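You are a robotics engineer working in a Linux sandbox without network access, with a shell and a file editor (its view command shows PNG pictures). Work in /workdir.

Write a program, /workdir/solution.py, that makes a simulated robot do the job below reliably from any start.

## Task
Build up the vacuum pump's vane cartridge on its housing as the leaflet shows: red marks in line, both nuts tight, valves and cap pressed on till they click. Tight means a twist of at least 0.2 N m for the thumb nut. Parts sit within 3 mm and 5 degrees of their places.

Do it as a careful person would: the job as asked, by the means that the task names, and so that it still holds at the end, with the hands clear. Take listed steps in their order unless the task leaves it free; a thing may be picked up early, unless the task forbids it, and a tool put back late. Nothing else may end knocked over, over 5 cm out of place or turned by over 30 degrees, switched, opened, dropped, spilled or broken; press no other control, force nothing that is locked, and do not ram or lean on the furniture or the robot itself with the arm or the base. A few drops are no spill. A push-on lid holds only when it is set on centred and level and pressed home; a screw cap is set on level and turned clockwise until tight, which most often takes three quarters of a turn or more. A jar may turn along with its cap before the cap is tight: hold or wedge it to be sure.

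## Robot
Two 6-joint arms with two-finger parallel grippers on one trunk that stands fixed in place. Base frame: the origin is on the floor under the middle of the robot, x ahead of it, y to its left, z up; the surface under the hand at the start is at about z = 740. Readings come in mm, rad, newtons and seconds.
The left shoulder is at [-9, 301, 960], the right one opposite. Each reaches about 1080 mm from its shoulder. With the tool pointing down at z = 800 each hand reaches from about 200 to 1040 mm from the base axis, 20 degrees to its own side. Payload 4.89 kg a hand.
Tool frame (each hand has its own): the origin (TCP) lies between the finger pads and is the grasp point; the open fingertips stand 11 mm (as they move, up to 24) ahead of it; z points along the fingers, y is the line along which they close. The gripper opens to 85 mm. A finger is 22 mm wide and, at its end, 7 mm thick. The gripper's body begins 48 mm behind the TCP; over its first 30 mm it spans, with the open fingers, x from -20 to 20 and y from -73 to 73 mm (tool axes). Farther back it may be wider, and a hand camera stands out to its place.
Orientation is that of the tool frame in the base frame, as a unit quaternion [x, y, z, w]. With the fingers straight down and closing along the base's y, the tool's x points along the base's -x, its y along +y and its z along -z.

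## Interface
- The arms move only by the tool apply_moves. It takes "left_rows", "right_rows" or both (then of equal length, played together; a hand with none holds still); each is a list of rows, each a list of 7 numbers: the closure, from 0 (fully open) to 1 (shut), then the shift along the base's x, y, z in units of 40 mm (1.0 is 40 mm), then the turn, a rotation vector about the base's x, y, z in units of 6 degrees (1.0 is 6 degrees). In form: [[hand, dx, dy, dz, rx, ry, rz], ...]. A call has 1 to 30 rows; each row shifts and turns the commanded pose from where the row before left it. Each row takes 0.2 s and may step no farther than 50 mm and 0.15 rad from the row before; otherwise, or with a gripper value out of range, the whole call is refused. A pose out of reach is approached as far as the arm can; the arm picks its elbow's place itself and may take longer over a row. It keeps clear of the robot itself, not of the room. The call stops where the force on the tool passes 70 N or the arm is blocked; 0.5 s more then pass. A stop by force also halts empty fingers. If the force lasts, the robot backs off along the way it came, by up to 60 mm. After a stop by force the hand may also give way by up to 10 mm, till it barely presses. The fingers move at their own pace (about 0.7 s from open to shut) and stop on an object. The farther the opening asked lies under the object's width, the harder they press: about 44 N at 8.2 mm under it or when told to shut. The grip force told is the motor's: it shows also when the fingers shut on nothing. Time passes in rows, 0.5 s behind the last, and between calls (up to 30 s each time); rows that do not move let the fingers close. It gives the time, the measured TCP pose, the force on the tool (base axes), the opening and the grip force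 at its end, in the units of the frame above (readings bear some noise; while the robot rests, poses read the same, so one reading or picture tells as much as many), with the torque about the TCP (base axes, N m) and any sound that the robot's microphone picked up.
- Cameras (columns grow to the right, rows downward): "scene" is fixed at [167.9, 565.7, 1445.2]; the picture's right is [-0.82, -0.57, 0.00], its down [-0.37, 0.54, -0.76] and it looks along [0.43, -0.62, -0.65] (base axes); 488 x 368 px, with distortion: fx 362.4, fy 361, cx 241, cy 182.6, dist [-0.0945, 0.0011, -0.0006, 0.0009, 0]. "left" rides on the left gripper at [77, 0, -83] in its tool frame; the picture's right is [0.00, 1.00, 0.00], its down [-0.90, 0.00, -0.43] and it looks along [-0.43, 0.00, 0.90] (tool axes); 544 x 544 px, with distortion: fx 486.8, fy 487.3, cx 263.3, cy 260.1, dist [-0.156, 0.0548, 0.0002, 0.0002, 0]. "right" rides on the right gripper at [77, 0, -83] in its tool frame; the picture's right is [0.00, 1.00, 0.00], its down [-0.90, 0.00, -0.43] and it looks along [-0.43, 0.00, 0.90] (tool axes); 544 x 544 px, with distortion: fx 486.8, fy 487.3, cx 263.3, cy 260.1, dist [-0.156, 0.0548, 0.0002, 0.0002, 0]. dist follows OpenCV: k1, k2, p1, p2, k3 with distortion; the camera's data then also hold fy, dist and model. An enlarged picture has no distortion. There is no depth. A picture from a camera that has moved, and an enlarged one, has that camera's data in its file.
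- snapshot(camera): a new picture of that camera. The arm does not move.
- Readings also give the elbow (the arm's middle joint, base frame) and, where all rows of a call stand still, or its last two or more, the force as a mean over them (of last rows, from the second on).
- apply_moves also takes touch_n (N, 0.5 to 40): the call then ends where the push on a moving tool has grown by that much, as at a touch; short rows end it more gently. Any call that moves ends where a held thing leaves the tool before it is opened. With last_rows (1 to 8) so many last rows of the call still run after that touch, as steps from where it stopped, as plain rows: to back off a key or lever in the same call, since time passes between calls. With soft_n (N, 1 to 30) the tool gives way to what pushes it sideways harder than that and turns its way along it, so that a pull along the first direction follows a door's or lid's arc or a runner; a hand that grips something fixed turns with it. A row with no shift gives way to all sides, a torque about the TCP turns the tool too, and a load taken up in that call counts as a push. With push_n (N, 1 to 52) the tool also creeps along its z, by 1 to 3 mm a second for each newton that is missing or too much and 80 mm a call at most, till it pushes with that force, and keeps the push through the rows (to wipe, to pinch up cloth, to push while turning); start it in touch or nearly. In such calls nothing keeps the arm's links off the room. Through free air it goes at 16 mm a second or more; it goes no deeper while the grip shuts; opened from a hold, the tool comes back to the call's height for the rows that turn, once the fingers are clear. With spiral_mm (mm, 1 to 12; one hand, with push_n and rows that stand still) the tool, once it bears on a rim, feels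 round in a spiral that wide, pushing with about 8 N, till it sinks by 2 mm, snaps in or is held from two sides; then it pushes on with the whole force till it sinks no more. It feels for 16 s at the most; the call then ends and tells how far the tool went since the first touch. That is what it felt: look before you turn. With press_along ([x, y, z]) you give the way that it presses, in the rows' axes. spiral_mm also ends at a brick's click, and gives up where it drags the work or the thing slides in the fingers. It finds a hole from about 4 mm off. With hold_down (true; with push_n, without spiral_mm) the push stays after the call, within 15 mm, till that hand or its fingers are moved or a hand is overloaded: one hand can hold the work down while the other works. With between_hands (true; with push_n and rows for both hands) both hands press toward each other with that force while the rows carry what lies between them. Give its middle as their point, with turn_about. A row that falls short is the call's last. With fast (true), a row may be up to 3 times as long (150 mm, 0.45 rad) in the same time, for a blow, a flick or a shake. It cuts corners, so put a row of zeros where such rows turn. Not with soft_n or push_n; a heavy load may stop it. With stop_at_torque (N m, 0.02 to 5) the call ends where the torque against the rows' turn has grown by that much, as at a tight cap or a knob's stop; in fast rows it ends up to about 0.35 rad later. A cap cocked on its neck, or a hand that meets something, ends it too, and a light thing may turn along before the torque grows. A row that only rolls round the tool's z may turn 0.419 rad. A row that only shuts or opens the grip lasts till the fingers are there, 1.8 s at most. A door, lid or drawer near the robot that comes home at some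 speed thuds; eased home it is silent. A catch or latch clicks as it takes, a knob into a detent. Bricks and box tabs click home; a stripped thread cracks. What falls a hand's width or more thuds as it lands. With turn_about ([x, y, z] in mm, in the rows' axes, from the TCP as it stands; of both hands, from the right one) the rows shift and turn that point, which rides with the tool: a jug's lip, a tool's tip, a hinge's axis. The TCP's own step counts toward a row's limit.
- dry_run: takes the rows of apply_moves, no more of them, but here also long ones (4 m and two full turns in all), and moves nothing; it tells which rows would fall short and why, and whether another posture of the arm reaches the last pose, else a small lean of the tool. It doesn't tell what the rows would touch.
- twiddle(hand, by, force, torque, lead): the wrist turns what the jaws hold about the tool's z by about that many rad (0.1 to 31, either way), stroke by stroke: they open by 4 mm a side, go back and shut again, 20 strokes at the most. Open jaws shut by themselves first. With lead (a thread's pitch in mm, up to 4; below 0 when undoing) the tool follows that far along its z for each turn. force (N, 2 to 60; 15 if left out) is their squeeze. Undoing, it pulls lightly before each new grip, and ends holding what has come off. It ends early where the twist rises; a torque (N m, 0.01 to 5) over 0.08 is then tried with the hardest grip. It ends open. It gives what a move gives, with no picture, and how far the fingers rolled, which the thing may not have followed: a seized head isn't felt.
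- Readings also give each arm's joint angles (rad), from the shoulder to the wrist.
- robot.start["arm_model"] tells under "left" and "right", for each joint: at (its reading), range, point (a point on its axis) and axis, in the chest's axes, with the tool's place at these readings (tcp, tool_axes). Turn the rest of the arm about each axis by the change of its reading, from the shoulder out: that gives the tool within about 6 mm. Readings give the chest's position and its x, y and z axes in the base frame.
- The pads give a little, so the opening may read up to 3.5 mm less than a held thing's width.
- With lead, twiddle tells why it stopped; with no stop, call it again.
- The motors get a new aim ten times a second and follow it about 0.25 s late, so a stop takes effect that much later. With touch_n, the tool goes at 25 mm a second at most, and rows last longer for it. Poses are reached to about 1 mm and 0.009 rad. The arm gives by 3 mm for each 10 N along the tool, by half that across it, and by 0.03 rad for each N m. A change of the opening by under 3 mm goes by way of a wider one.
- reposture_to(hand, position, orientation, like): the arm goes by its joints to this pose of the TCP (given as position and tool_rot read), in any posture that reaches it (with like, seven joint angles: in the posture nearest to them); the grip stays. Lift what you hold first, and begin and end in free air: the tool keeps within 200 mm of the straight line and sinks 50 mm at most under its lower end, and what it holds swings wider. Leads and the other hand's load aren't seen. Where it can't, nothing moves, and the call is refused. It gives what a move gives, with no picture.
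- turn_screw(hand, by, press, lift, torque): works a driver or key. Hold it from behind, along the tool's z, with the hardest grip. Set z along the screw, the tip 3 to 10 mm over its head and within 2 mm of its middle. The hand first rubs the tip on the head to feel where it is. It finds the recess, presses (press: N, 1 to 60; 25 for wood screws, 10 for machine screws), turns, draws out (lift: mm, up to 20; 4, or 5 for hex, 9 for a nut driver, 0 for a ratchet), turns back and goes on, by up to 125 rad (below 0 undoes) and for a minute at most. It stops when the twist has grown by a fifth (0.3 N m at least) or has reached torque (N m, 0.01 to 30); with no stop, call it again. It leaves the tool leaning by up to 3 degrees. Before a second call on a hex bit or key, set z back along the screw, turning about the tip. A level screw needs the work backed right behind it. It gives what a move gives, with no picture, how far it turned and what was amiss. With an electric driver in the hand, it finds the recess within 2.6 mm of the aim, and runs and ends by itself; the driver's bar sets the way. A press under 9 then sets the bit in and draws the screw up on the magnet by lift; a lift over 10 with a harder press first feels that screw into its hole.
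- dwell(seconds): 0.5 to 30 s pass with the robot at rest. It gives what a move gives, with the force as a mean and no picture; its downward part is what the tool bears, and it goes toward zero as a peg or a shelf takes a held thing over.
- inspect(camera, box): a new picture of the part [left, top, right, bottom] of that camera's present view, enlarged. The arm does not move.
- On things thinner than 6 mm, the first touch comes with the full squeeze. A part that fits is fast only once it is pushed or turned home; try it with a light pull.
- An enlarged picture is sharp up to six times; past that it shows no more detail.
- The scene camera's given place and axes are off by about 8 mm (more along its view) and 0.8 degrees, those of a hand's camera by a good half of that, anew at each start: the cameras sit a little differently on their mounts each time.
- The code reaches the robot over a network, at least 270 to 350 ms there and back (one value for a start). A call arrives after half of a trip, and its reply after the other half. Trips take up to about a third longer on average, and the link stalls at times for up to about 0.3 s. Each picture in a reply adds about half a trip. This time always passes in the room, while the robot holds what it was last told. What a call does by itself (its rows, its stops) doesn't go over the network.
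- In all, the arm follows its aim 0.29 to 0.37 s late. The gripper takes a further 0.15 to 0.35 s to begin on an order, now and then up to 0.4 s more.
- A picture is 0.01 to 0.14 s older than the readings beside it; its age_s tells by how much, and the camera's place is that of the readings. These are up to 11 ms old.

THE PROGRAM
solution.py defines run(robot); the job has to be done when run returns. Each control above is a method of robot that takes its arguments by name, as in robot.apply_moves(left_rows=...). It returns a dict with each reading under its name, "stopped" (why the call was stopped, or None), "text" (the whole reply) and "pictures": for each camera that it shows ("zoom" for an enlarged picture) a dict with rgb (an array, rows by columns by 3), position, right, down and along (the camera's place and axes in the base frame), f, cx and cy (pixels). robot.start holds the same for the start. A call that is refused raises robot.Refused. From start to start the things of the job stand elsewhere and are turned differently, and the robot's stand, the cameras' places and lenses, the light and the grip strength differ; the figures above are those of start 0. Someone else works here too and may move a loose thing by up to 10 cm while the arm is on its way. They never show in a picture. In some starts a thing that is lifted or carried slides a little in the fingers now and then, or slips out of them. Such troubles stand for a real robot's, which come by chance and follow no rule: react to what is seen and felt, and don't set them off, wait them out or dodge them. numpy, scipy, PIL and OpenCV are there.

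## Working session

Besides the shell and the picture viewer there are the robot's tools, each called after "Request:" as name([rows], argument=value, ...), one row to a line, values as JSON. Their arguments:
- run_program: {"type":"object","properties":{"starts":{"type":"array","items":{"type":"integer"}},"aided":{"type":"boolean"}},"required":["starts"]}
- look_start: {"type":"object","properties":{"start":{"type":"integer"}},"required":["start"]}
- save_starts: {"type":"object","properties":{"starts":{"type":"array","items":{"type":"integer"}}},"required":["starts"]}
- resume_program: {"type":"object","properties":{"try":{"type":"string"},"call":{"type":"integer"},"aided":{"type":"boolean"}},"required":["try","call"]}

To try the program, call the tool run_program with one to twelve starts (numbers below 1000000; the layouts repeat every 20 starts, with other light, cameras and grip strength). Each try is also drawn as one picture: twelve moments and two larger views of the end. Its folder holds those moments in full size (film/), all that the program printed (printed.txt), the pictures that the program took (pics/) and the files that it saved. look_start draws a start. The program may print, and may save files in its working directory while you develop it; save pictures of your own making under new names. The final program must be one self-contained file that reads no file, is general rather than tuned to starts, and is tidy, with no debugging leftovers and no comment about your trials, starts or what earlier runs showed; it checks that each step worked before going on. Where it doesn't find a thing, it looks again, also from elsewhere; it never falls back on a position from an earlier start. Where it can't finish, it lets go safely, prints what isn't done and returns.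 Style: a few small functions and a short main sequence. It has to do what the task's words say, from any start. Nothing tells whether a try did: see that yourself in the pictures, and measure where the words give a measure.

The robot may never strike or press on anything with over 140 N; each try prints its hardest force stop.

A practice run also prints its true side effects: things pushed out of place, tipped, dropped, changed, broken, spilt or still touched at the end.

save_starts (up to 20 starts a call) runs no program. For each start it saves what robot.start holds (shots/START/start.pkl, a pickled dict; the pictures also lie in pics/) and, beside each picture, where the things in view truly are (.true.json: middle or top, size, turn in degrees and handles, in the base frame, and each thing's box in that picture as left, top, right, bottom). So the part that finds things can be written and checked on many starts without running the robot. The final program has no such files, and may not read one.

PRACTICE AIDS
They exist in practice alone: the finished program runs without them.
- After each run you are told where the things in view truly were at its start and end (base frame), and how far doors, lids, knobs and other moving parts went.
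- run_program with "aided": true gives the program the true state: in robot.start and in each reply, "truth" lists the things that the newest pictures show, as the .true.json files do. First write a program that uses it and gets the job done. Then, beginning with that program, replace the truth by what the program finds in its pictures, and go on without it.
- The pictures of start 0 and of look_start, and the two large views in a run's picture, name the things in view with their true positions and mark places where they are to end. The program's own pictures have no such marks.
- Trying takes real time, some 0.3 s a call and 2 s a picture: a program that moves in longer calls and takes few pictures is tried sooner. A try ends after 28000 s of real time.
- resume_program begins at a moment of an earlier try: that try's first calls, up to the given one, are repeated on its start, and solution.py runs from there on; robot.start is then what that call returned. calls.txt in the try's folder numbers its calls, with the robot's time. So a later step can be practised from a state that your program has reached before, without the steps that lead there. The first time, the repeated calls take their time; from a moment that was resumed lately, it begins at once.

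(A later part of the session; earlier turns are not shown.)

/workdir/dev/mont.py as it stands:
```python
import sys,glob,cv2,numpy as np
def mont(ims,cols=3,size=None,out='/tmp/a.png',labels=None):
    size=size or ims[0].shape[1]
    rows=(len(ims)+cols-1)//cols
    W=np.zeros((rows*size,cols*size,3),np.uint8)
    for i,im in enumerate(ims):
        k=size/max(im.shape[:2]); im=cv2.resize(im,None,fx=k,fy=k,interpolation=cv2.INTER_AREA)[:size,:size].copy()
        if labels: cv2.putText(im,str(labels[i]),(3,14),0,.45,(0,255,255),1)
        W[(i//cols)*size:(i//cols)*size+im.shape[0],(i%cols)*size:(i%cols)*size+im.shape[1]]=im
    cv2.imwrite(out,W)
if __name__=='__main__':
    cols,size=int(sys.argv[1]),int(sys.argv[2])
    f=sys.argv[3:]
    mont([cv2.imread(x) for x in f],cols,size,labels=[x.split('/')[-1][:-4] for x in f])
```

```bash
cd /workdir && cat src/e_plan.py src/f_job.py dev/debug.py dev/lib.py
```

```text
# ---------------------------------------------------------------- planning grips

RELEASE_GAP = 5.0


def box_points(xs, ys, zs, spacing):
    """Points on the leading face and the two x faces of a box in the tool's frame."""
    x, y, z = (np.linspace(*ends, int(abs(ends[1] - ends[0]) / step) + 2)
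               for ends, step in ((xs, spacing), (ys, spacing), (zs, 2 * spacing)))
    return np.vstack([np.stack(np.meshgrid(*axes), -1).reshape(-1, 3) for axes in ((x, y, zs[:1]), (xs, y, z))])


@cache
def hand_points(held, opened):
    """The room that the hand takes as its fingers go from one opening to a wider one."""
    tip, inner, outer = tip_ahead(held), held / 2, opened / 2
    spread = 65 + 12 * opened / FULL_OPENING
    finger = np.vstack([box_points((-11, 11), (inner, outer + 7), (tip, tip - 7), 3),
                        box_points((-11, 11), (inner, outer + 12.5), (tip - 6, tip - 41), 4),
                        box_points((-15, 15), (inner, outer + 33), (tip - 41, tip - 60), 4),
                        box_points((-17.5, 17.5), (min(inner, 9), spread), (tip - 63, -51), 5),
                        box_points((-20, 20), (0, spread), (-51, -106), 10)])
    barrel = [outline(r, r, r, 20)[0] + z * UP for r, z in ((38, -106), (45, -140), (48, -190))]
    return np.vstack([finger, finger * [1, -1, 1], *barrel, box_points((40, 100), (-18, 18), (-87, -125), 12),
                      box_points((-55, -30), (-18, 18), (-86, -125), 12)])


def clearances(arm, tools, points, solids):
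    """How much room the hand and the forearm's end have at poses of one height, up to 6 mm."""
    points, joints = np.array([apply(tool, points) for tool in tools]), np.array([arm.joints(tool) for tool in tools])
    room = np.full(len(tools), 6.0)
    for solid in solids:
        if solid.size[3] > 150:
            room = np.minimum(room, distance_from(solid, joints).min(1) - 62)
        low = points[0, :, 2] < solid.pose[2, 3] + solid.size[3] + 6 if solid.size[3] < 150 else slice(None)
        if distance_from(solid, apply(tools[0], -20 * UP)) < 150:
            room = np.minimum(room, distance_from(solid, points[:, low]).min(1, initial=6.0))
    return room


@dataclass
class Grip:
    """A way to hold a part: its pose in the tool's frame, its width, and the opening round it."""
    kind: Kind
    pose: np.ndarray
    width: float
    opened: float

    def tool(self, place):
        return place @ inverse(self.pose)

    def points(self, gap):
        return hand_points(self.width - 2, self.width + gap)


def grip_of(kind, yaw, shift, gap, lean, bite):
    a, b, r, height = kind.size
    width = 2 * (a if yaw % 180 == 90 else b)
    tips = pose(yaw=yaw) @ pose(shift, 0, max(height - bite, 2 + 11 * np.sin(np.radians(abs(lean)))), pitch=lean)
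    return Grip(kind, inverse(tips @ DOWN @ pose(z=-tip_ahead(width - 2))), width, width + gap)


def in_reach(arm, tool):
    return arm.reaches(tool) and arm.reaches(raised(tool, max(0, 915 - tool[2, 3])))


def best_setting(arm, grip, place, solids, period):
    """Of the ways round that a held part may go to a place, the roomiest: its room and tool pose."""
    tools = [grip.tool(place @ pose(yaw=turn)) for turn in np.arange(0, 360, period or 10)]
    tools = [tool for tool in tools if in_reach(arm, tool)]
    if not tools:
        return -np.inf, None
    room = clearances(arm, tools, grip.points(RELEASE_GAP), solids)
    best = np.argmax(np.minimum(room, 3) - [0.004 * abs(arm.twist(tool)) for tool in tools])
    return room[best], tools[best]


def grip_styles(kind, direct):
    """Ways to hold a kind, as (cost, yaws, shift, gap, lean, bite); direct ones can go to its place."""
    a, b, r, _ = kind.size
    reach = 7 if r == b else 9 if a < 20 else 18 if direct else 36
    shifts = [0] if kind is NUT and direct else np.linspace(-reach, reach, 19 if direct else 7)
    sides_ = [range(0, 360, 15)] if r == b else [(0, 180)] if direct or a > 20 else [(0, 180), (90, 270)]
    leans, bites = ([0], [kind.bite]) if direct else ([0, -12, 12, -22, 22, -30, 30], [kind.bite, 3.0])
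    return sorted(((1.8 * abs(shift) / reach + 0.1 * abs(lean) + 0.25 * (13 - gap) + 2 * (bite < kind.bite),
                    yaws, shift, gap, lean, bite) for yaws in sides_ for shift in shifts for gap in (13, 8, 5)
                   for lean in leans for bite in bites), key=lambda style: style[0])


def best_grip(arm, part, solids, place=None, place_solids=()):
    """The roomiest grip on a part; with a place given, one that has room there too."""
    kind, best, best_worth, settings = part.kind, None, -np.inf, {}
    for cost, yaws, shift, gap, lean, bite in grip_styles(kind, place is not None):
        if 10 - cost < best_worth + 0.5:
            break
        grips = [grip_of(kind, yaw, shift, gap, lean, bite) for yaw in yaws]
        grips = [grip for grip in grips if in_reach(arm, grip.tool(part.pose))]
        if not grips:
            continue
        tools = [grip.tool(part.pose) for grip in grips]
        for grip, tool, room in zip(grips, tools, clearances(arm, tools, grips[0].points(gap), solids)):
            key = (shift, round(heading(grip.pose)) if kind.period else 0)
            if room > 1.2 and key not in settings:
                settings[key] = 3 if place is None else best_setting(arm, grip, place, place_solids, kind.period)[0]
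            if room > 1.2 and settings[key] > 0.2:
                worth = min(room, 5) + 2 * min(settings[key], 2.5) - cost - 0.004 * abs(arm.twist(tool))
                if worth > best_worth:
                    best, best_worth = grip, worth
    return best


# ---------------------------------------------------------------- the job

@dataclass
class Step:
    """One part's place in the housing's frame; heights count from the housing's top."""
    kind: Kind
    x: float
    y: float
    z: float
    entry: float        # the height at which the part first meets what guides it
    early: float = 0.0  # how far above its seat it is let go, to slide home by itself
    finish: str = ""


STEPS = [
    Step(SEAL, 0, 0, -8, SHAFT_TOP, early=5.5),
    Step(TALL_ROTOR, 0, 0, 0, SHAFT_TOP),
    Step(TALL_STATOR, 0, 0, 0, STUD_TOP),
    *[Step(TALL_VANE, x, 0, 0, 24, early=7.5) for x in (-14.4, 14.4)],
    Step(MIDDLE_PLATE, 0, 0, 24, STUD_TOP),
    Step(SHORT_ROTOR, 0, 0, 34, SHAFT_TOP),
    Step(SHORT_STATOR, 0, 0, 34, STUD_TOP),
    *[Step(SHORT_VANE, x, 0, 34, 50, early=7.5) for x in (-14.4, 14.4)],
    Step(COVER, 0, 0, 50, STUD_TOP),
    *[Step(DOWEL, x, y, -10, 62) for x, y in DOWEL_HOLES],
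    *[Step(COLLAR, x, y, 62, STUD_TOP) for x, y in STUDS],
    *[Step(NUT, x, y, 72, STUD_TOP, finish="screw") for x, y in STUDS],
    Step(CAP, 0, 0, 62, 67, finish="click"),
    *[Step(VALVE, x, y, 62, 68.3, finish="click") for x, y in NIPPLES],
]

SURVEY = {"right": [(450, -170, 0, 10), (450, -370, -10, 10), (450, -370, -65, 0), (600, -370, -45, 0),
                    (730, -340, -15, 0), (610, -220, 0, 10), (760, -170, 0, 10), (760, -20, 0, 10)],
          "left": [(450, 250, 0, 10), (450, 40, 0, 10), (600, 90, 0, 10), (600, 280, 0, 10), (730, 210, 10, 0)]}


class Trouble(Exception):
    """A step went wrong in a way that calls for a fresh look."""


class Job:
    def __init__(self, robot):
        self.arms = [Arm(robot, "right"), Arm(robot, "left")]
        self.bench, self.busy, self.grip = None, None, None

    # ---- getting about

    def use(self, arm):
        """Send the other arm to its rest before this one works."""
        if self.busy not in (None, arm):
            self.park(self.busy)
        self.busy = arm

    def park(self, arm):
        arm.opening = FULL_OPENING if self.bench is None else arm.opening
        self.travel(arm, arm.rest)

    def above(self, tool):
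        """The pose over this one at which the hand and its load clear the studs."""
        hang = 25 if self.grip is None else max(25, self.grip.pose[2, 3])
        return raised(tool, max(0, self.bench.housing[2, 3] + STUD_TOP + 14 + hang - tool[2, 3]))

    def refuge(self, tool):
        """The nearest pose at which the hand may turn, clear of the leaflet and the wall."""
        x, y, z = tool[:3, 3]
        limit = self.bench.housing[0, 3] + 40 + 0.5 * (z - 900)
        return nudged(tool, [min(0, limit - x), max(0, self.bench.walls[1].pose[1, 3] + 320 - y), 0])

    def travel(self, arm, goal):
        if self.bench is None:
            return arm.move(goal)
        start, end = self.above(arm.tool), self.above(goal)
        if apart(start, end) < 15 and np.linalg.norm(turn_between(start, end)) < 10:
            return arm.move(goal)
        return arm.move(start, self.refuge(start), self.refuge(end), end, goal)

    # ---- looking

    def survey(self, arm):
        self.use(arm)
        arm.opening, views = FULL_OPENING, []
        for x, y, yaw, pitch in SURVEY[arm.side]:
            self.travel(arm, pose(x, y, 1080, yaw, pitch) @ DOWN)
            views.append(arm.snapshot())
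        return views

    def calibrate(self, arm, guess):
        """Look at the housing from several sides, to learn its pose and the camera's mount."""
        self.use(arm)
        point, views = guess[:3, 3], []
        ahead = -arm.twist(pose(*point) @ DOWN)
        level = [pose(*point + 130 * UP, ahead + turn) @ DOWN for turn in (-80, 80)]
        for tool in (aimed(point, 250, ahead, 12), level[0], aimed(point, 250, ahead, -20, 55),
                     aimed(point, 250, ahead, -20, -55), level[1]):
            arm.move(tool)
            arm.pause()
            views.append(arm.close_up(point + 10 * UP, 85))
        found = calibrate(views, guess)
        arm.housing = found.pose
        say(arm.side, "housing", found.pose[:3, 3], heading(found.pose), found.score)
        return views

    def explore(self):
        right, left = self.arms
        left.move(left.rest)
        views = self.survey(right)
        guess = max((part for view in views for part in housings(view, 740)), key=lambda part: part.score)
        close = self.calibrate(right, guess.pose)
        views += self.survey(left)
        close += self.calibrate(left, right.housing)
        self.bench = bench = Bench(right.housing, views)
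        bench.parts += [Part(DOWEL, bench.rack.pose @ pose(x, 18, 12.4)) for x in (-36, 36)]
        bench.parts += [Part(TALL_VANE, bench.rack.pose @ pose(x, -18, 12)) for x in (-54, -18)]
        for view in views + close:
            bench.observe(view)
        for view in close:
            bench.search_flange(view)

    # ---- handling

    def place_of(self, arm, step):
        return arm.housing @ pose(step.x, step.y, step.z + step.early)

    def plan(self, part, step):
        """An arm and a grip for a part: one that serves its place, else any that lifts it."""
        solids = self.bench.obstacles(but=part)
        arms = sorted(self.arms, key=lambda arm: np.linalg.norm(part.pose[:3, 3] - arm.base) + 130 * (arm.side == "left"))
        for direct in (True, False):
            for arm in arms:
                grip = best_grip(arm, part, solids, self.place_of(arm, step) if direct else None, self.bench.fixtures())
                if grip:
                    return arm, grip, direct
        raise Trouble(f"no room to grip the {part.kind.name}")

    def candidate(self, kind):
        parts = [part for part in self.bench.parts if part.kind is kind]
        if not parts:
            raise Trouble(f"no {kind.name} is in sight")
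        return max(parts, key=lambda part: part.score)

    def pick(self, step):
        bench = self.bench
        part = self.candidate(step.kind)
        arm, grip, direct = self.plan(part, step)
        self.use(arm)
        arm.opening = FULL_OPENING
        self.travel(arm, self.above(grip.tool(part.pose)))
        bench.observe(arm.snapshot())
        part = min((other for other in bench.parts if other.kind is step.kind), key=lambda other: apart(other.pose, part.pose))
        arm, grip, direct = self.plan(part, step)
        self.use(arm)
        arm.opening = grip.opened
        ready = raised(grip.tool(part.pose), step.kind.bite + 25)
        self.travel(arm, ready)
        arm.pause()
        view = arm.close_up(apply(part.pose, part.kind.height * 0.7 * UP), part.size[0] + 16)
        seen = refind(view, part.kind, part.pose, 3, 4 if part.kind.period else 0)
        say("pick", part.kind.name, arm.side, direct, part.pose[:3, 3], seen.pose[:3, 3] - part.pose[:3, 3], seen.score, grip.opened, grip.pose[:3, 3], view=view, parts=[seen])
        tool = grip.tool(seen.pose)
        arm.settle(raised(tool, step.kind.bite + 4), [0, 0, 24], 0.5)
        reply = arm.lower(arm.tool[2, 3] - tool[2, 3], 5)
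        if reply["stopped"]:
            raise Trouble("the fingers met something")
        arm.grip(grip.width - 10)
        arm.pause()
        held = inverse(arm.tool) @ seen.pose
        say("gripped", arm.width, held[:3, 3] - grip.pose[:3, 3], arm.force)
        held[1, 3] = 0
        if step.kind.size[1] != step.kind.size[2]:
            held[:3, :3] = grip.pose[:3, :3]
        self.grip = Grip(step.kind, held, grip.width, grip.opened)
        bench.parts.remove(part)
        return arm

    def check_grip(self, arm):
        grip = self.grip
        view = arm.close_up(apply(arm.tool @ grip.pose, grip.kind.height / 2 * UP), max(grip.kind.size[0], grip.kind.height / 3) + 14)
        seen = fit([view], grip.kind, view.tool @ grip.pose, (2, 0.3, 2, 0.5, 3, 0.7), 2, view.tool)
        held = inverse(view.tool) @ seen.pose
        say("in hand", arm.width, held[:3, 3] - grip.pose[:3, 3], turn_between(grip.pose, held), seen.score, view=view, parts=[seen])

    def put(self, arm, step):
        grip, place = self.grip, self.place_of(arm, step)
        room, tool = best_setting(arm, grip, place, self.bench.fixtures(), step.kind.period)
        depth = step.entry + 4 - step.z - step.early
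        reply = self.travel(arm, raised(tool, depth))
        say("travelled", room, heading(tool), reply["stopped"], arm.width)
        arm.settle(raised(tool, depth), grip.pose[:3, 3])
        self.check_grip(arm)
        say("off by", apply(arm.tool, grip.pose[:3, 3]) - raised(place, depth)[:3, 3], turn_between(tool, arm.tool))
        for touch in (8, 14):
            reply = arm.lower(arm.tool[2, 3] - tool[2, 3] + (0 if step.early else 2), touch)
            left = arm.tool[2, 3] - tool[2, 3]
            say("lowered", left, arm.force, bool(reply["stopped"]), sounds(reply))
            if left < 1.5:
                break
        if step.finish == "click":
            reply = arm.lower(12, 35)
            say("pressed", arm.tool[2, 3] - tool[2, 3], arm.force, sounds(reply))
        if step.finish == "screw":
            for _ in range(3):
                reply = arm.note(arm.robot.twiddle(hand=arm.side, by=31, force=15, torque=0.4, lead=1.0))
                say("twiddled", arm.tool[2, 3] - tool[2, 3], reply["stopped"], reply.get("fingers rolled"), sounds(reply))
                if reply["stopped"]:
                    break
        arm.grip(grip.width + RELEASE_GAP)
        self.grip = None
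        arm.move(self.above(arm.tool))
        seat = arm.housing @ pose(step.x, step.y, step.z)
        view = arm.close_up(apply(seat, step.kind.height * UP), max(step.kind.size[0] + 14, 30))
        seen = fit([view], step.kind, seat, (1, 1, 2, 0, 0, 2 if step.kind.period else 0), 2, seat)
        say("seated", (inverse(seat) @ seen.pose)[:3, 3], turn_between(seat, seen.pose), seen.score, view=view, parts=[seen])
        self.bench.built.append(Part(step.kind, seat))


def run(robot):
    job = Job(robot)
    job.explore()
    for step in STEPS:
        job.put(job.pick(step), step)
    job.park(job.busy)


# ---- dev only
import pickle, time, re, traceback
np.set_printoptions(precision=2, suppress=True, linewidth=200)
_N = [0]
_CALLS = [0]
def sounds(reply):
    return [v for k, v in reply.items() if "sound" in k or "heard" in k] or re.findall(r"[^\n]*(?:sound|click|thud|heard)[^\n]*", reply["text"])
def say(*words, view=None, parts=()):
    tag = ""
    if view is not None:
        _N[0] += 1; tag = f"[v{_N[0]}]"
        im = view.rgb[..., ::-1].copy()
        for p in parts:
            e = moved(p.kind.edges, p.pose); e = e[showing(e, view.pose[:3, 3])]
            for u in view.project(e[:, 0]):
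                if abs(u).max() < 2000: cv2.circle(im, (int(u[0] * 8), int(u[1] * 8)), 8, (0, 255, 0), -1, cv2.LINE_AA, 3)
        cv2.imwrite(f"v{_N[0]:03d}.jpg", im)
        pickle.dump((words[0], view.picture, view.camera.error, view.camera.scale, view.camera.offset, view.camera.wood, [(p.kind.name, p.pose, p.score) for p in parts]), open(f"v{_N[0]:03d}.pkl", "wb"))
    print(f"c{_CALLS[0]}", *[f"{w:.2f}" if isinstance(w, float) else w for w in words], tag, flush=True)
_view_init = View.__init__
def _init(self, picture, camera):
    _view_init(self, picture, camera); self.picture = dict(picture)
View.__init__ = _init
class _Spy:
    def __init__(s, robot): s.r = robot; s.start = robot.start; s.Refused = robot.Refused
    def __getattr__(s, name):
        def call(**a):
            _CALLS[0] += 1
            r = getattr(s.r, name)(**a)
            if (r.get("stopped") and "as much as was asked" not in r["stopped"]) or (name == "apply_moves" and sounds(r)): say("  !", name, r.get("stopped"), sounds(r))
            if r.get("truth"): s.truth = r["truth"]
            return r
        return call
_run = run
def run(robot):
    t = time.process_time()
    try: _run(_Spy(robot))
    except Exception: traceback.print_exc(file=__import__("sys").stdout)
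    say("cpu", time.process_time() - t)
import glob,pickle,json,sys,time
sys.path.insert(0,'/workdir/dev')
from mont import mont
for _f in sorted(glob.glob('/workdir/src/*.py')): exec(compile(open(_f).read(),_f,'exec'))
np.set_printoptions(precision=2,suppress=True,linewidth=200)
def draw(view,parts,label=True):
    im=view.rgb[...,::-1].copy()
    for p in parts:
        e=moved(p.kind.edges,p.pose); e=e[showing(e,view.pose[:3,3])]
        for u in view.project(e[:,0]): cv2.circle(im,(int(u[0]*8),int(u[1]*8)),4,(0,255,0),-1,cv2.LINE_AA,3)
        u=view.project(p.pose[:3,3])
        if label: cv2.putText(im,f'{p.kind.name[:9]} {p.score:.2f}',(int(u[0])+8,int(u[1])-8),0,.4,(0,0,255),1)
    return im
def survey_log(d):
    L=pickle.load(open(d+'/log.pkl','rb')); C={'left':Camera(),'right':Camera()}
    for p in L: p['v']=C[p['h']].view(p,p['tool'][0])
    T={(t['name'],*t['centre']):t for p in L if p.get('truth') for t in p['truth']}
    return L,C,list(T.values())
def calibrated_log(d):
    L,C,T=survey_log(d); c=pickle.load(open('/workdir/dev/cal.pkl','rb'))[d]
    for h in C: C[h].error,C[h].scale=c[h][:2]
    return [p['v'] for p in L if p['tag']=='survey'],T,c['H']
```

```bash
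cd /workdir && ls runs && cat runs/010_start0/printed.txt | cut -c1-220 | head -220
```

```text
002_start0
003_start0
004_start0
005_start0
006_start0
007_start1
007_start2
007_start3
007_start4
008_start10
008_start11
008_start12
008_start13
008_start14
008_start15
008_start16
008_start5
008_start6
008_start7
008_start8
008_start9
009_start0
010_start0
010_start16
c32 right housing [715.88 -59.96 779.54] -90.04 0.73 
c58 left housing [715.93 -60.11 780.17] -90.01 0.78 
c64 pick shaft seal right True [ 790.29 -171.88  739.54] [0.3  0.37 0.  ] 0.88 35 [ 0.    0.   27.54] [v1]
c70 gripped 21.10 [-0.09  0.58 -0.88] [0.2 0.9 0.1] 
c71 travelled -0.01 39.86 None 21.10 
c80 in hand 21.10 [-0.21  0.08 -1.42] [-1.47 -0.67  0.05] 0.71 [v2]
c80 off by [ 0.52 -0.02 -1.2 ] [-0.12 -0.32  0.01] 
c81 lowered 0.30 [-0.4 -0.6  0.7] False [] 
c84 seated [ 0.5  -0.34  0.45] [0. 0. 0.] 0.49 [v3]
c89 pick tall rotor right True [779.42 -56.44 739.54] [ 0.23 -0.13  0.  ] 0.62 48.40 [ 0.   -0.   35.93] [v4]
c99 gripped 35.80 [ 0.04 -1.48 -0.07] [ 0.2 -0.9  0.4] 
c100 travelled 6.00 105.14 None 35.80 
c109 in hand 35.80 [ 0.08  0.14 -0.96] [-0.16 -0.09 -0.53] 0.82 [v5]
c109 off by [ 0.72  0.01 -0.4 ] [0.27 0.05 0.14] 
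c110 lowered -0.20 [-0.5 -0.6  3.4] False [] 
c113 seated [ 0.47  0.36 -0.21] [0.   0.   0.76] 0.64 [v6]
c119 pick tall stator left True [533.24 111.94 739.54] [-0.08 -0.73  0.  ] 0.46 71.00 [ 0.    0.   31.68] [v7]
c125 gripped 58.00 [0.2  0.2  0.38] [-1.2 -0.1  3. ] 
c126 travelled 6.00 -90.01 None 58.00 
c130 in hand 58.00 [-0.91  0.41  1.81] [ 0.36 -3.88 -1.03] 0.32 [v8]
c130 off by [ 0.33 -0.12 -0.03] [-0.24  0.08 -0.15] 
c131 lowered 4.37 [ 2.  -3.5 -6.4] True [] 
c132 lowered 4.37 [ 2.7 -3.9 -5.7] True [] 
c135 seated [-0.56 -0.41  0.52] [ 0.    0.   -0.09] 0.69 [v9]
c141 pick tall vane right True [ 728.02 -206.06  751.54] [-0.13  0.29  0.  ] 0.83 16.90 [ 4.   -0.   41.61] [v10]
c152 gripped 4.30 [-0.14  0.68 -0.44] [-1.   0.4 -0.5] 
c153 travelled 0.03 89.96 None 4.30 
c162 in hand 4.30 [-0.99 -1.02 -1.47] [ 0.32 -5.32 -0.74] 0.78 [v11]
c162 off by [ 0.45 -0.36 -0.11] [-0.08  0.08  0.04] 
c163 lowered 0.09 [1.2 0.3 0.4] False [] 
c166 seated [ 0.27  0.98 -0.58] [0.   0.   5.33] 0.36 [v12]
c171 pick tall vane right True [ 728.   -242.06  751.54] [-0.05  0.1   0.  ] 0.79 16.90 [-4.   -0.   41.61] [v13]
c181 gripped 3.90 [-0.08  0.92  0.15] [-0.4 -0.2  0.8] 
c182   ! apply_moves stopped in row 11 (right hand): the held thing left the tool; the commanded pose is now the measured one ['thud'] 
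c182 travelled 0.63 89.96 stopped in row 11 (right hand): the held thing left the tool; the commanded pose is now the measured one 0.10 
c191 in hand 0.10 [ 0.01 -0.4  -0.98] [-0.15 -2.76 -0.64] 0.53 [v14]
c191 off by [ 0.03 -0.35  0.8 ] [ 0.16 -0.    0.04] 
c192 lowered -1.01 [0.5 0.2 1.5] False [] 
c195 seated [ 0.38  0.84 -0.4 ] [ 0.    0.   -2.29] 0.35 [v15]
c200 pick middle plate right True [658.37  76.35 739.54] [-0.32  0.21  0.  ] 0.83 71.00 [ 0.    0.   21.68] [v16]
c204 gripped 58.10 [-1.29  0.4   1.29] [-0.5 -0.6  1.5] 
c206 travelled 2.66 -90.04 None 58.10 
c214 in hand 58.10 [ 0.37 -0.08 -0.52] [-0.04  0.37  0.04] 0.77 [v17]
c214 off by [ 0.05 -0.2  -0.11] [-0.16  0.16 -0.28] 
c215 lowered 37.49 [-0.9  0.9 -3.8] True [] 
c216 lowered 1.49 [-0.6 -0.2  2.6] False [] 
c219 seated [0.27 0.4  0.77] [ 0.    0.   -0.36] 0.66 [v18]
c225 pick short rotor left True [659.56 209.   739.54] [1.67 4.16 0.  ] 0.00 48.40 [ 0.   -0.   27.93] [v19]
c233 gripped 25.30 [-0.92  0.66 -0.37] [ 0.1  0.1 -0.3] 
c234 travelled 4.92 -45.10 None 25.30 
c238 in hand 25.30 [-5.7   0.08  7.21] [-0.03 -0.39  0.42] 0.20 [v20]
c238 off by [-0.05  0.23  0.87] [ 0.18  0.08 -0.08] 
c239 lowered -0.13 [-0.2  0.1  0.3] False [] 
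c242 seated [1.07 0.14 1.78] [0.   0.   1.32] 0.11 [v21]
c247 pick short stator left True [565.28 301.33 739.54] [ 0.6  -0.33  0.  ] 0.54 71.00 [ 0.    0.   23.68] [v22]
c258 gripped 57.80 [-0.16  0.54 -0.72] [-0.7 -0.6  0.1] 
c259 travelled 3.91 -90.01 None 57.80 
c268 in hand 57.80 [ 0.78 -0.1  -1.49] [0.3  0.12 0.06] 0.81 [v23]
c268 off by [-0.36  0.52 -0.03] [ 0.16 -0.16  0.01] 
c269 lowered 27.67 [ 0.3 -0.4 -1.8] True [] 
c270 lowered 27.67 [-0.5  0.7 -2.3] True [] 
c273 seated [-0.98  0.77  0.67] [0.   0.   1.06] 0.09 [v24]
c279 pick short vane right True [ 628.85 -102.21  739.54] [0.22 0.29 0.  ] 0.87 16.90 [ 3.   -0.   33.61] [v25]
c290 gripped 4.20 [ 0.44 -0.46 -0.05] [-0.1 -0.8 -0.7] 
c291 travelled 0.42 89.96 None 4.20 
c300 in hand 4.20 [-7.03  0.85  9.88] [ 1.36 -0.58 -2.33] 0.57 [v26]
c300 off by [ 1.11 -0.88  1.31] [-0.16  0.    0.04] 
c301 lowered 0.10 [0.3 0.2 0.4] False [] 
c304 seated [ 1.16  0.34 -0.43] [0.   0.   0.51] 0.68 [v27]
c309 pick short vane right False [652.55  -1.13 739.54] [ 0.73 -0.05  0.  ] 0.80 25.50 [-6.   0.  33.8] [v28]
c319 gripped 12.60 [0.59 0.52 0.47] [ 0.9 -0.5  0.5] 
c320 travelled -3.41 -0.04 None 12.60 
c324 in hand 12.60 [-0.79  0.19 -0.16] [ 0.05 -3.74 -0.15] 0.70 [v29]
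c324 off by [ 0.03  0.08 -0.45] [-0.11  0.34 -0.07] 
c325 lowered 5.18 [ 0.6 -0.9  0.1] True [] 
c326 lowered 5.08 [-3.2 -5.5  9.8] False [] 
c329 seated [ 1.1   0.36 -0.09] [ 0.    0.   -4.94] 0.17 [v30]
c334 pick end cover right True [ 543.85 -347.11  739.54] [0.05 0.43 0.  ] 0.70 71.00 [ 0.    0.   21.68] [v31]
c342 gripped 58.00 [-0.31 -0.28 -0.02] [-1.9  0.4  4.1] 
c343 travelled 1.35 -90.04 None 58.00 
c347 in hand 58.00 [ 0.26  0.01 -0.46] [-0.01  0.15  0.29] 0.75 [v32]
c347 off by [-0.19 -0.13 -0.1 ] [ 0.08 -0.24  0.12] 
c348 lowered 12.50 [ 0.3 -0.8 -2.9] True [] 
c349 lowered 0.10 [ 0.2 -0.2  3.1] False [] 
c352 seated [-0.14  0.08  0.74] [ 0.    0.   -0.26] 0.72 [v33]
c357 pick dowel pin right True [ 764.01 -224.09  751.94] [-0.19 -0.02  0.  ] 0.46 18.00 [ 0.   -0.   98.05] [v34]
c363 gripped 4.70 [0.68 0.7  0.11] [0.9 0.6 0. ] 
c364 travelled 2.02 19.65 None 4.70 
c368 in hand 4.70 [ 0.21  0.44 -0.08] [-0.57  0.07 -0.01] 0.60 [v35]
c368 off by [0.2  0.27 0.3 ] [-0.16  0.14 -0.2 ] 
c369 lowered -1.60 [0.4 0.7 0.3] True [] 
c372 seated [0.03 0.48 0.51] [0. 0. 0.] 0.14 [v36]
c377 pick dowel pin right True [ 763.96 -296.09  751.94] [ 0.51 -0.1   0.  ] 0.45 18.00 [ 0.   -0.   98.05] [v37]
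c383 gripped 4.90 [0.43 0.51 1.41] [-0.1  0.5 -0.9] 
c384 travelled 3.32 9.88 None 4.90 
c392 in hand 4.90 [0.91 0.31 1.15] [-0.37  1.18 -0.01] 0.70 [v38]
c392 off by [ 0.    0.33 -0.1 ] [-0.09 -0.03 -0.01] 
c393 lowered 72.30 [-0.2 -0.2  0.7] True [] 
c394 lowered 72.30 [ 0.6 -0.6  0.8] True [] 
c395   ! apply_moves None ['thud'] 
c397 seated [-0.19 -0.36 -0.01] [0. 0. 0.] 0.11 [v39]
c402 pick spacer collar right True [ 508.07 -438.07  739.54] [0.32 0.37 0.  ] 0.76 29 [ 0.   -0.   27.18] [v40]
c413 gripped 15.70 [ 0.44 -2.09  0.47] [-0.3 -0.2  0.2] 
c414 travelled 3.45 25.14 None 14.90 
c423 in hand 14.90 [-1.06  0.08  1.14] [ 1.14  0.54 -0.03] 0.65 [v41]
c423 off by [-0.04 -0.05  0.4 ] [ 0.24  0.18 -0.07] 
c424 lowered -0.10 [ 0.1 -0.8  3.3] False [] 
c427 seated [-0.36  1.17 -0.74] [0. 0. 0.] 0.60 [v42]
c432 pick spacer collar right True [ 574.24 -249.35  739.54] [0.8  0.22 0.  ] 0.76 29 [ 0.    0.   27.18] [v43]
c438 gripped 16.00 [-0.05 -0.44 -0.23] [-0.4  0.  -0.5] 
c439 travelled 2.67 9.96 None 16.00 
c445 in hand 16.00 [-0.78  0.08  1.25] [-0.11 -0.72  0.04] 0.70 [v44]
c445 off by [-0.16 -0.24 -1.5 ] [-0.2  -0.15 -0.09] 
c446 lowered 0.20 [ 0.2 -0.6 -0.2] True [] 
c449 seated [-0.48  0.49 -0.89] [0. 0. 0.] 0.66 [v45]
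c454 pick thumb nut right True [501.16 -75.13 739.54] [0.3  0.36 0.  ] 0.59 37.40 [ 0.    0.   30.93] [v46]
c460 gripped 23.20 [-0.7  -0.35  0.32] [0.6 0.3 0.8] 
c461 travelled 6.00 20.22 None 23.20 
c465 in hand 23.20 [-3.33  0.34  2.52] [-0.6  -4.97 -0.2 ] 0.59 [v47]
c465 off by [ 0.2  -0.17  0.5 ] [-0.11 -0.14 -0.08] 
c466 lowered 5.80 [-0.2  0.1  0.3] True [] 
c467 lowered 5.80 [0.6 0.  0.8] True [] 
c468 twiddled 2.40 t: 843.3
left_position: [450.8, 368.2, 1079.1]
left_tool_rot: [0.0, 1.0, -0.002, -0.001]
left_wrist_force: [-0.4, -0.5, -0.8]
left_mean force: [0.02, 0.01, -0.01]
left_wrist_torque: [0.02, -0.04, 0.02]
left_width: 63.2
left_gripper_force: 0.2
left_joint angles: [-0.218, -0.281, 0.0, 1.972, 1.689, 1.567, -0.218]
left_elbow: [-56.5, 386.9, 1365.4]
right_position: [716.3, -23.3, 885.2]
right_tool_rot: [0.905, 0.424, 0.003, -0.009]
right_wrist_force: [-0.5, 0.0, 0.2]
right_mean force: [0.02, 0.0, 0.02]
right_wrist_torque: [0.02, -0.02, -0.01]
right_width: 35.4
right_gripper_force: 0.1
right_joint angles: [0.363, 0.749, 0.0, 1.201, 1.953, 1.552, 2.627]
right_elbow: [327.1, -313.4, 1273.2]
chest position: [0.0, 0.1, 960.0]
chest axes: [[1.0, 0.0, 0.0], [0.0, 1.0, 0.0], [0.0, 0.0, 1.0]]
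fingers rolled: 18.326
strokes: 7 
c469 twiddled 0.00 t: 907.0
left_position: [450.8, 368.2, 1079.1]
left_tool_rot: [0.0, 1.0, -0.002, -0.001]
left_wrist_force: [-0.5, -0.6, 0.1]
left_mean force: [-0.01, 0.01, -0.09]
left_wrist_torque: [-0.01, 0.0, -0.02]
left_width: 63.2
left_gripper_force: 0.0
left_joint angles: [-0.218, -0.281, 0.0, 1.972, 1.689, 1.567, -0.218]
left_elbow: [-56.5, 386.9, 1365.4]
right_position: [715.5, -23.8, 882.8]
right_tool_rot: [0.905, 0.426, 0.004, -0.005]
right_wrist_force: [-0.2, 0.7, 0.1]
right_mean force: [-0.15, -0.19, 0.02]
right_wrist_torque: [-0.02, 0.0, -0.02]
right_width: 35.4
right_gripper_force: 0.1
right_joint angles: [0.365, 0.747, 0.0, 1.208, 1.962, 1.562, 2.625]
right_elbow: [326.3, -309.0, 1272.4]
chest position: [0.0, 0.1, 960.0]
chest axes: [[1.0, 0.0, 0.0], [0.0, 1.0, 0.0], [0.0, 0.0, 1.0]]
fingers rolled: 15.708
strokes: 6 
c470   ! twiddle the twist at the wrist rose to the torque asked for [] 
c470 twiddled -0.50 t: 943.1
left_position: [450.8, 368.2, 1079.1]
left_tool_rot: [0.0, 1.0, -0.002, -0.001]
left_wrist_force: [-0.2, 0.5, 0.2]
left_mean force: [0.23, -0.08, 0.28]
left_wrist_torque: [0.0, -0.02, 0.02]
left_width: 63.2
left_gripper_force: 0.2
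left_joint angles: [-0.218, -0.281, 0.0, 1.972, 1.689, 1.567, -0.218]
left_elbow: [-56.5, 386.9, 1365.4]
right_position: [716.0, -23.3, 882.3]
right_tool_rot: [-0.178, 0.984, 0.008, -0.001]
right_wrist_force: [0.5, 0.2, -0.9]
right_mean force: [0.1, 0.15, -0.05]
right_wrist_torque: [-0.04, -0.01, 0.0]
right_width: 35.4
right_gripper_force: 0.1
right_joint angles: [0.363, 0.75, 0.0, 1.203, 1.955, 1.555, 0.005]
right_elbow: [330.8, -310.1, 1271.2]
chest position: [0.0, 0.1, 960.0]
chest axes: [[1.0, 0.0, 0.0], [0.0, 1.0, 0.0], [0.0, 0.0, 1.0]]
fingers rolled: 4.189
strokes: 4
stopped: the twist at the wrist rose to the torque asked for 
c473 seated [ 0.95 -1.72  3.02] [0. 0. 0.] 0.76 [v48]
c478 pick thumb nut right True [ 770.07 -391.61  739.54] [ 0.2  -0.39  0.  ] 0.56 37.40 [ 0.    0.   30.93] [v49]
c488 gripped 23.00 [ 0.05 -0.52  0.12] [ 0.4  0.2 -0.7] 
c489 travelled 5.11 14.78 None 23.00 
c498 in hand 23.00 [-3.17  0.26  3.32] [-0.46 -2.22  0.05] 0.67 [v50]
c498 off by [-0.28 -0.64  0.2 ] [-0.01 -0.12  0.28] 
c499 lowered 6.10 [ 1.6  0.2 -0.2] True [] 
c500 lowered 6.00 [ 0.3  0.1 -0.2] True [] 
c501 twiddled 3.60 t: 1054.4
left_position: [450.8, 368.2, 1079.1]
left_tool_rot: [0.0, 1.0, -0.002, -0.001]
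left_wrist_force: [-0.9, 0.7, -0.3]
left_mean force: [-0.13, 0.02, -0.02]
left_wrist_torque: [0.0, -0.02, 0.01]
left_width: 63.2
left_gripper_force: 0.1
left_joint angles: [-0.218, -0.281, 0.0, 1.972, 1.689, 1.567, -0.218]
left_elbow: [-56.5, 386.9, 1365.4]
right_position: [715.9, -97.0, 886.2]
right_tool_rot: [0.926, 0.378, -0.001, 0.001]
right_wrist_force: [0.1, 0.5, 0.0]
right_mean force: [0.2, -0.03, 0.07]
right_wrist_torque: [0.03, 0.01, 0.0]
right_width: 35.1
right_gripper_force: 0.0
right_joint angles: [0.274, 0.668, 0.0, 1.337, 2.005, 1.573, 2.641]
right_elbow: [313.8, -340.1, 1294.0]
```

View /workdir/start0/pics/000_scene.png

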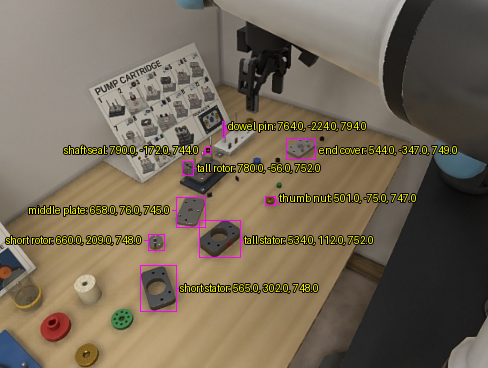

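```bash
cd /workdir && python3 dev/mont.py 5 320 runs/010_start0/v0{02,03,05,06,08,09,11,12,17,18,23,24,26,27,32,33,35,36,47,48}.jpg; grep -v "^left_\|^right_\|^chest" runs/010_start0/printed.txt | tail -45 | cut -c1-200; head -30 runs/010_start0/calls.txt; ls runs/010_start0 | grep -v "^v0"
```

```text
c489 travelled 5.11 14.78 None 23.00 
c498 in hand 23.00 [-3.17  0.26  3.32] [-0.46 -2.22  0.05] 0.67 [v50]
c498 off by [-0.28 -0.64  0.2 ] [-0.01 -0.12  0.28] 
c499 lowered 6.10 [ 1.6  0.2 -0.2] True [] 
c500 lowered 6.00 [ 0.3  0.1 -0.2] True [] 
c501 twiddled 3.60 t: 1054.4
fingers rolled: 18.326
strokes: 7 
c502 twiddled 1.40 t: 1116.8
fingers rolled: 15.708
strokes: 6 
c503   ! twiddle the twist at the wrist rose to the torque asked for [] 
c503 twiddled 1.10 t: 1153.0
fingers rolled: 4.189
strokes: 4
stopped: the twist at the wrist rose to the torque asked for 
c506 seated [ 0.5  -1.47  2.8 ] [0. 0. 0.] 0.68 [v51]
c511 pick bearing cap right True [ 625.92 -208.06  739.54] [0.44 0.31 0.  ] 0.63 37.20 [ 0.    0.   29.44] [v52]
c519 gripped 24.40 [-1.08  0.38  0.01] [ 0.3 -0.7  1.1] 
c520 travelled 3.08 65.02 None 24.40 
c529 in hand 24.40 [ 1.48 -0.13 -2.47] [0.16 0.58 0.01] 0.65 [v53]
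c529 off by [-0.22 -0.73  0.3 ] [-0.15 -0.06 -0.18] 
c530   ! apply_moves stopped in row 3 (right hand): the force on the tool changed by as much as was asked; the commanded pose now lies on the row's line, as far along as the tool got ['snap'] 
c530 lowered 0.10 [ 1.   1.9 -0.6] True ['snap'] 
c531 pressed -0.00 [-4.7 -1.6 21.3] [] 
c534 seated [0.44 0.22 1.83] [0. 0. 0.] 0.81 [v54]
c539 pick exhaust valve right True [ 512.1  -146.85  739.54] [0.29 0.04 0.  ] 0.92 27 [ 7.  -0.  30.2] [v55]
c550 gripped 13.50 [-0.27 -0.36 -0.61] [ 0.  -0.4  0.7] 
c551 travelled 1.11 -5.11 None 13.50 
c560 in hand 13.50 [-0.15  0.04 -0.77] [ 0.12  0.37 -0.03] 0.77 [v56]
c560 off by [-0.02 -0.84  0.19] [-0.05 -0.03 -0.05] 
c561 lowered 0.70 [ 0.1 -0.6  4. ] False [] 
c562   ! apply_moves None ['snap'] 
c562 pressed -0.60 [-4.6 -2.5 25.5] ['snap'] 
c565 seated [ 0.14  0.82 -0.02] [0. 0. 0.] 0.98 [v57]
c570 pick exhaust valve right True [ 619.64 -433.46  739.54] [0.06 0.38 0.  ] 0.94 27 [ 6.22 -0.   30.2 ] [v58]
c580 gripped 13.50 [-1.31 -1.13 -0.51] [-1.4 -0.5  1. ] 
c581 travelled 0.79 -0.21 None 13.50 
c585 in hand 13.50 [ 0.33  0.31 -1.25] [-1.57  0.71  0.02] 0.76 [v59]
c585 off by [-0.06 -0.13 -0.3 ] [0.16 0.02 0.21] 
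c586   ! apply_moves stopped in row 3 (right hand): the force on the tool changed by as much as was asked; the commanded pose now lies on the row's line, as far along as the tool got ['snap'] 
c586 lowered -0.90 [-0.5  0.9  0.2] True ['snap'] 
c587 pressed -1.00 [-3.7  0.7 23.3] [] 
c590 seated [-0.07  0.47  0.12] [0. 0. 0.] 0.98 [v60]
c591 cpu 148.26 
1 2.4 s apply_moves
2 4.6 s apply_moves
3 4.9 s snapshot
4 7.0 s apply_moves
5 7.3 s snapshot
6 10.3 s apply_moves
7 10.6 s snapshot
8 12.6 s apply_moves
9 12.9 s snapshot
10 15.7 s apply_moves
11 16.0 s snapshot
12 18.9 s apply_moves
13 19.2 s snapshot
14 21.2 s apply_moves
15 21.6 s snapshot
16 23.7 s apply_moves
17 24.0 s snapshot
18 34.3 s apply_moves
19 35.6 s dwell
20 35.9 s inspect
21 39.6 s apply_moves
22 40.9 s dwell
23 41.2 s inspect
24 45.0 s apply_moves
25 46.3 s dwell
26 46.6 s inspect
27 49.2 s apply_moves
28 50.5 s dwell
29 50.8 s inspect
30 54.5 s apply_moves
calls.txt
film
film.png
pics
printed.txt
solution.py
```

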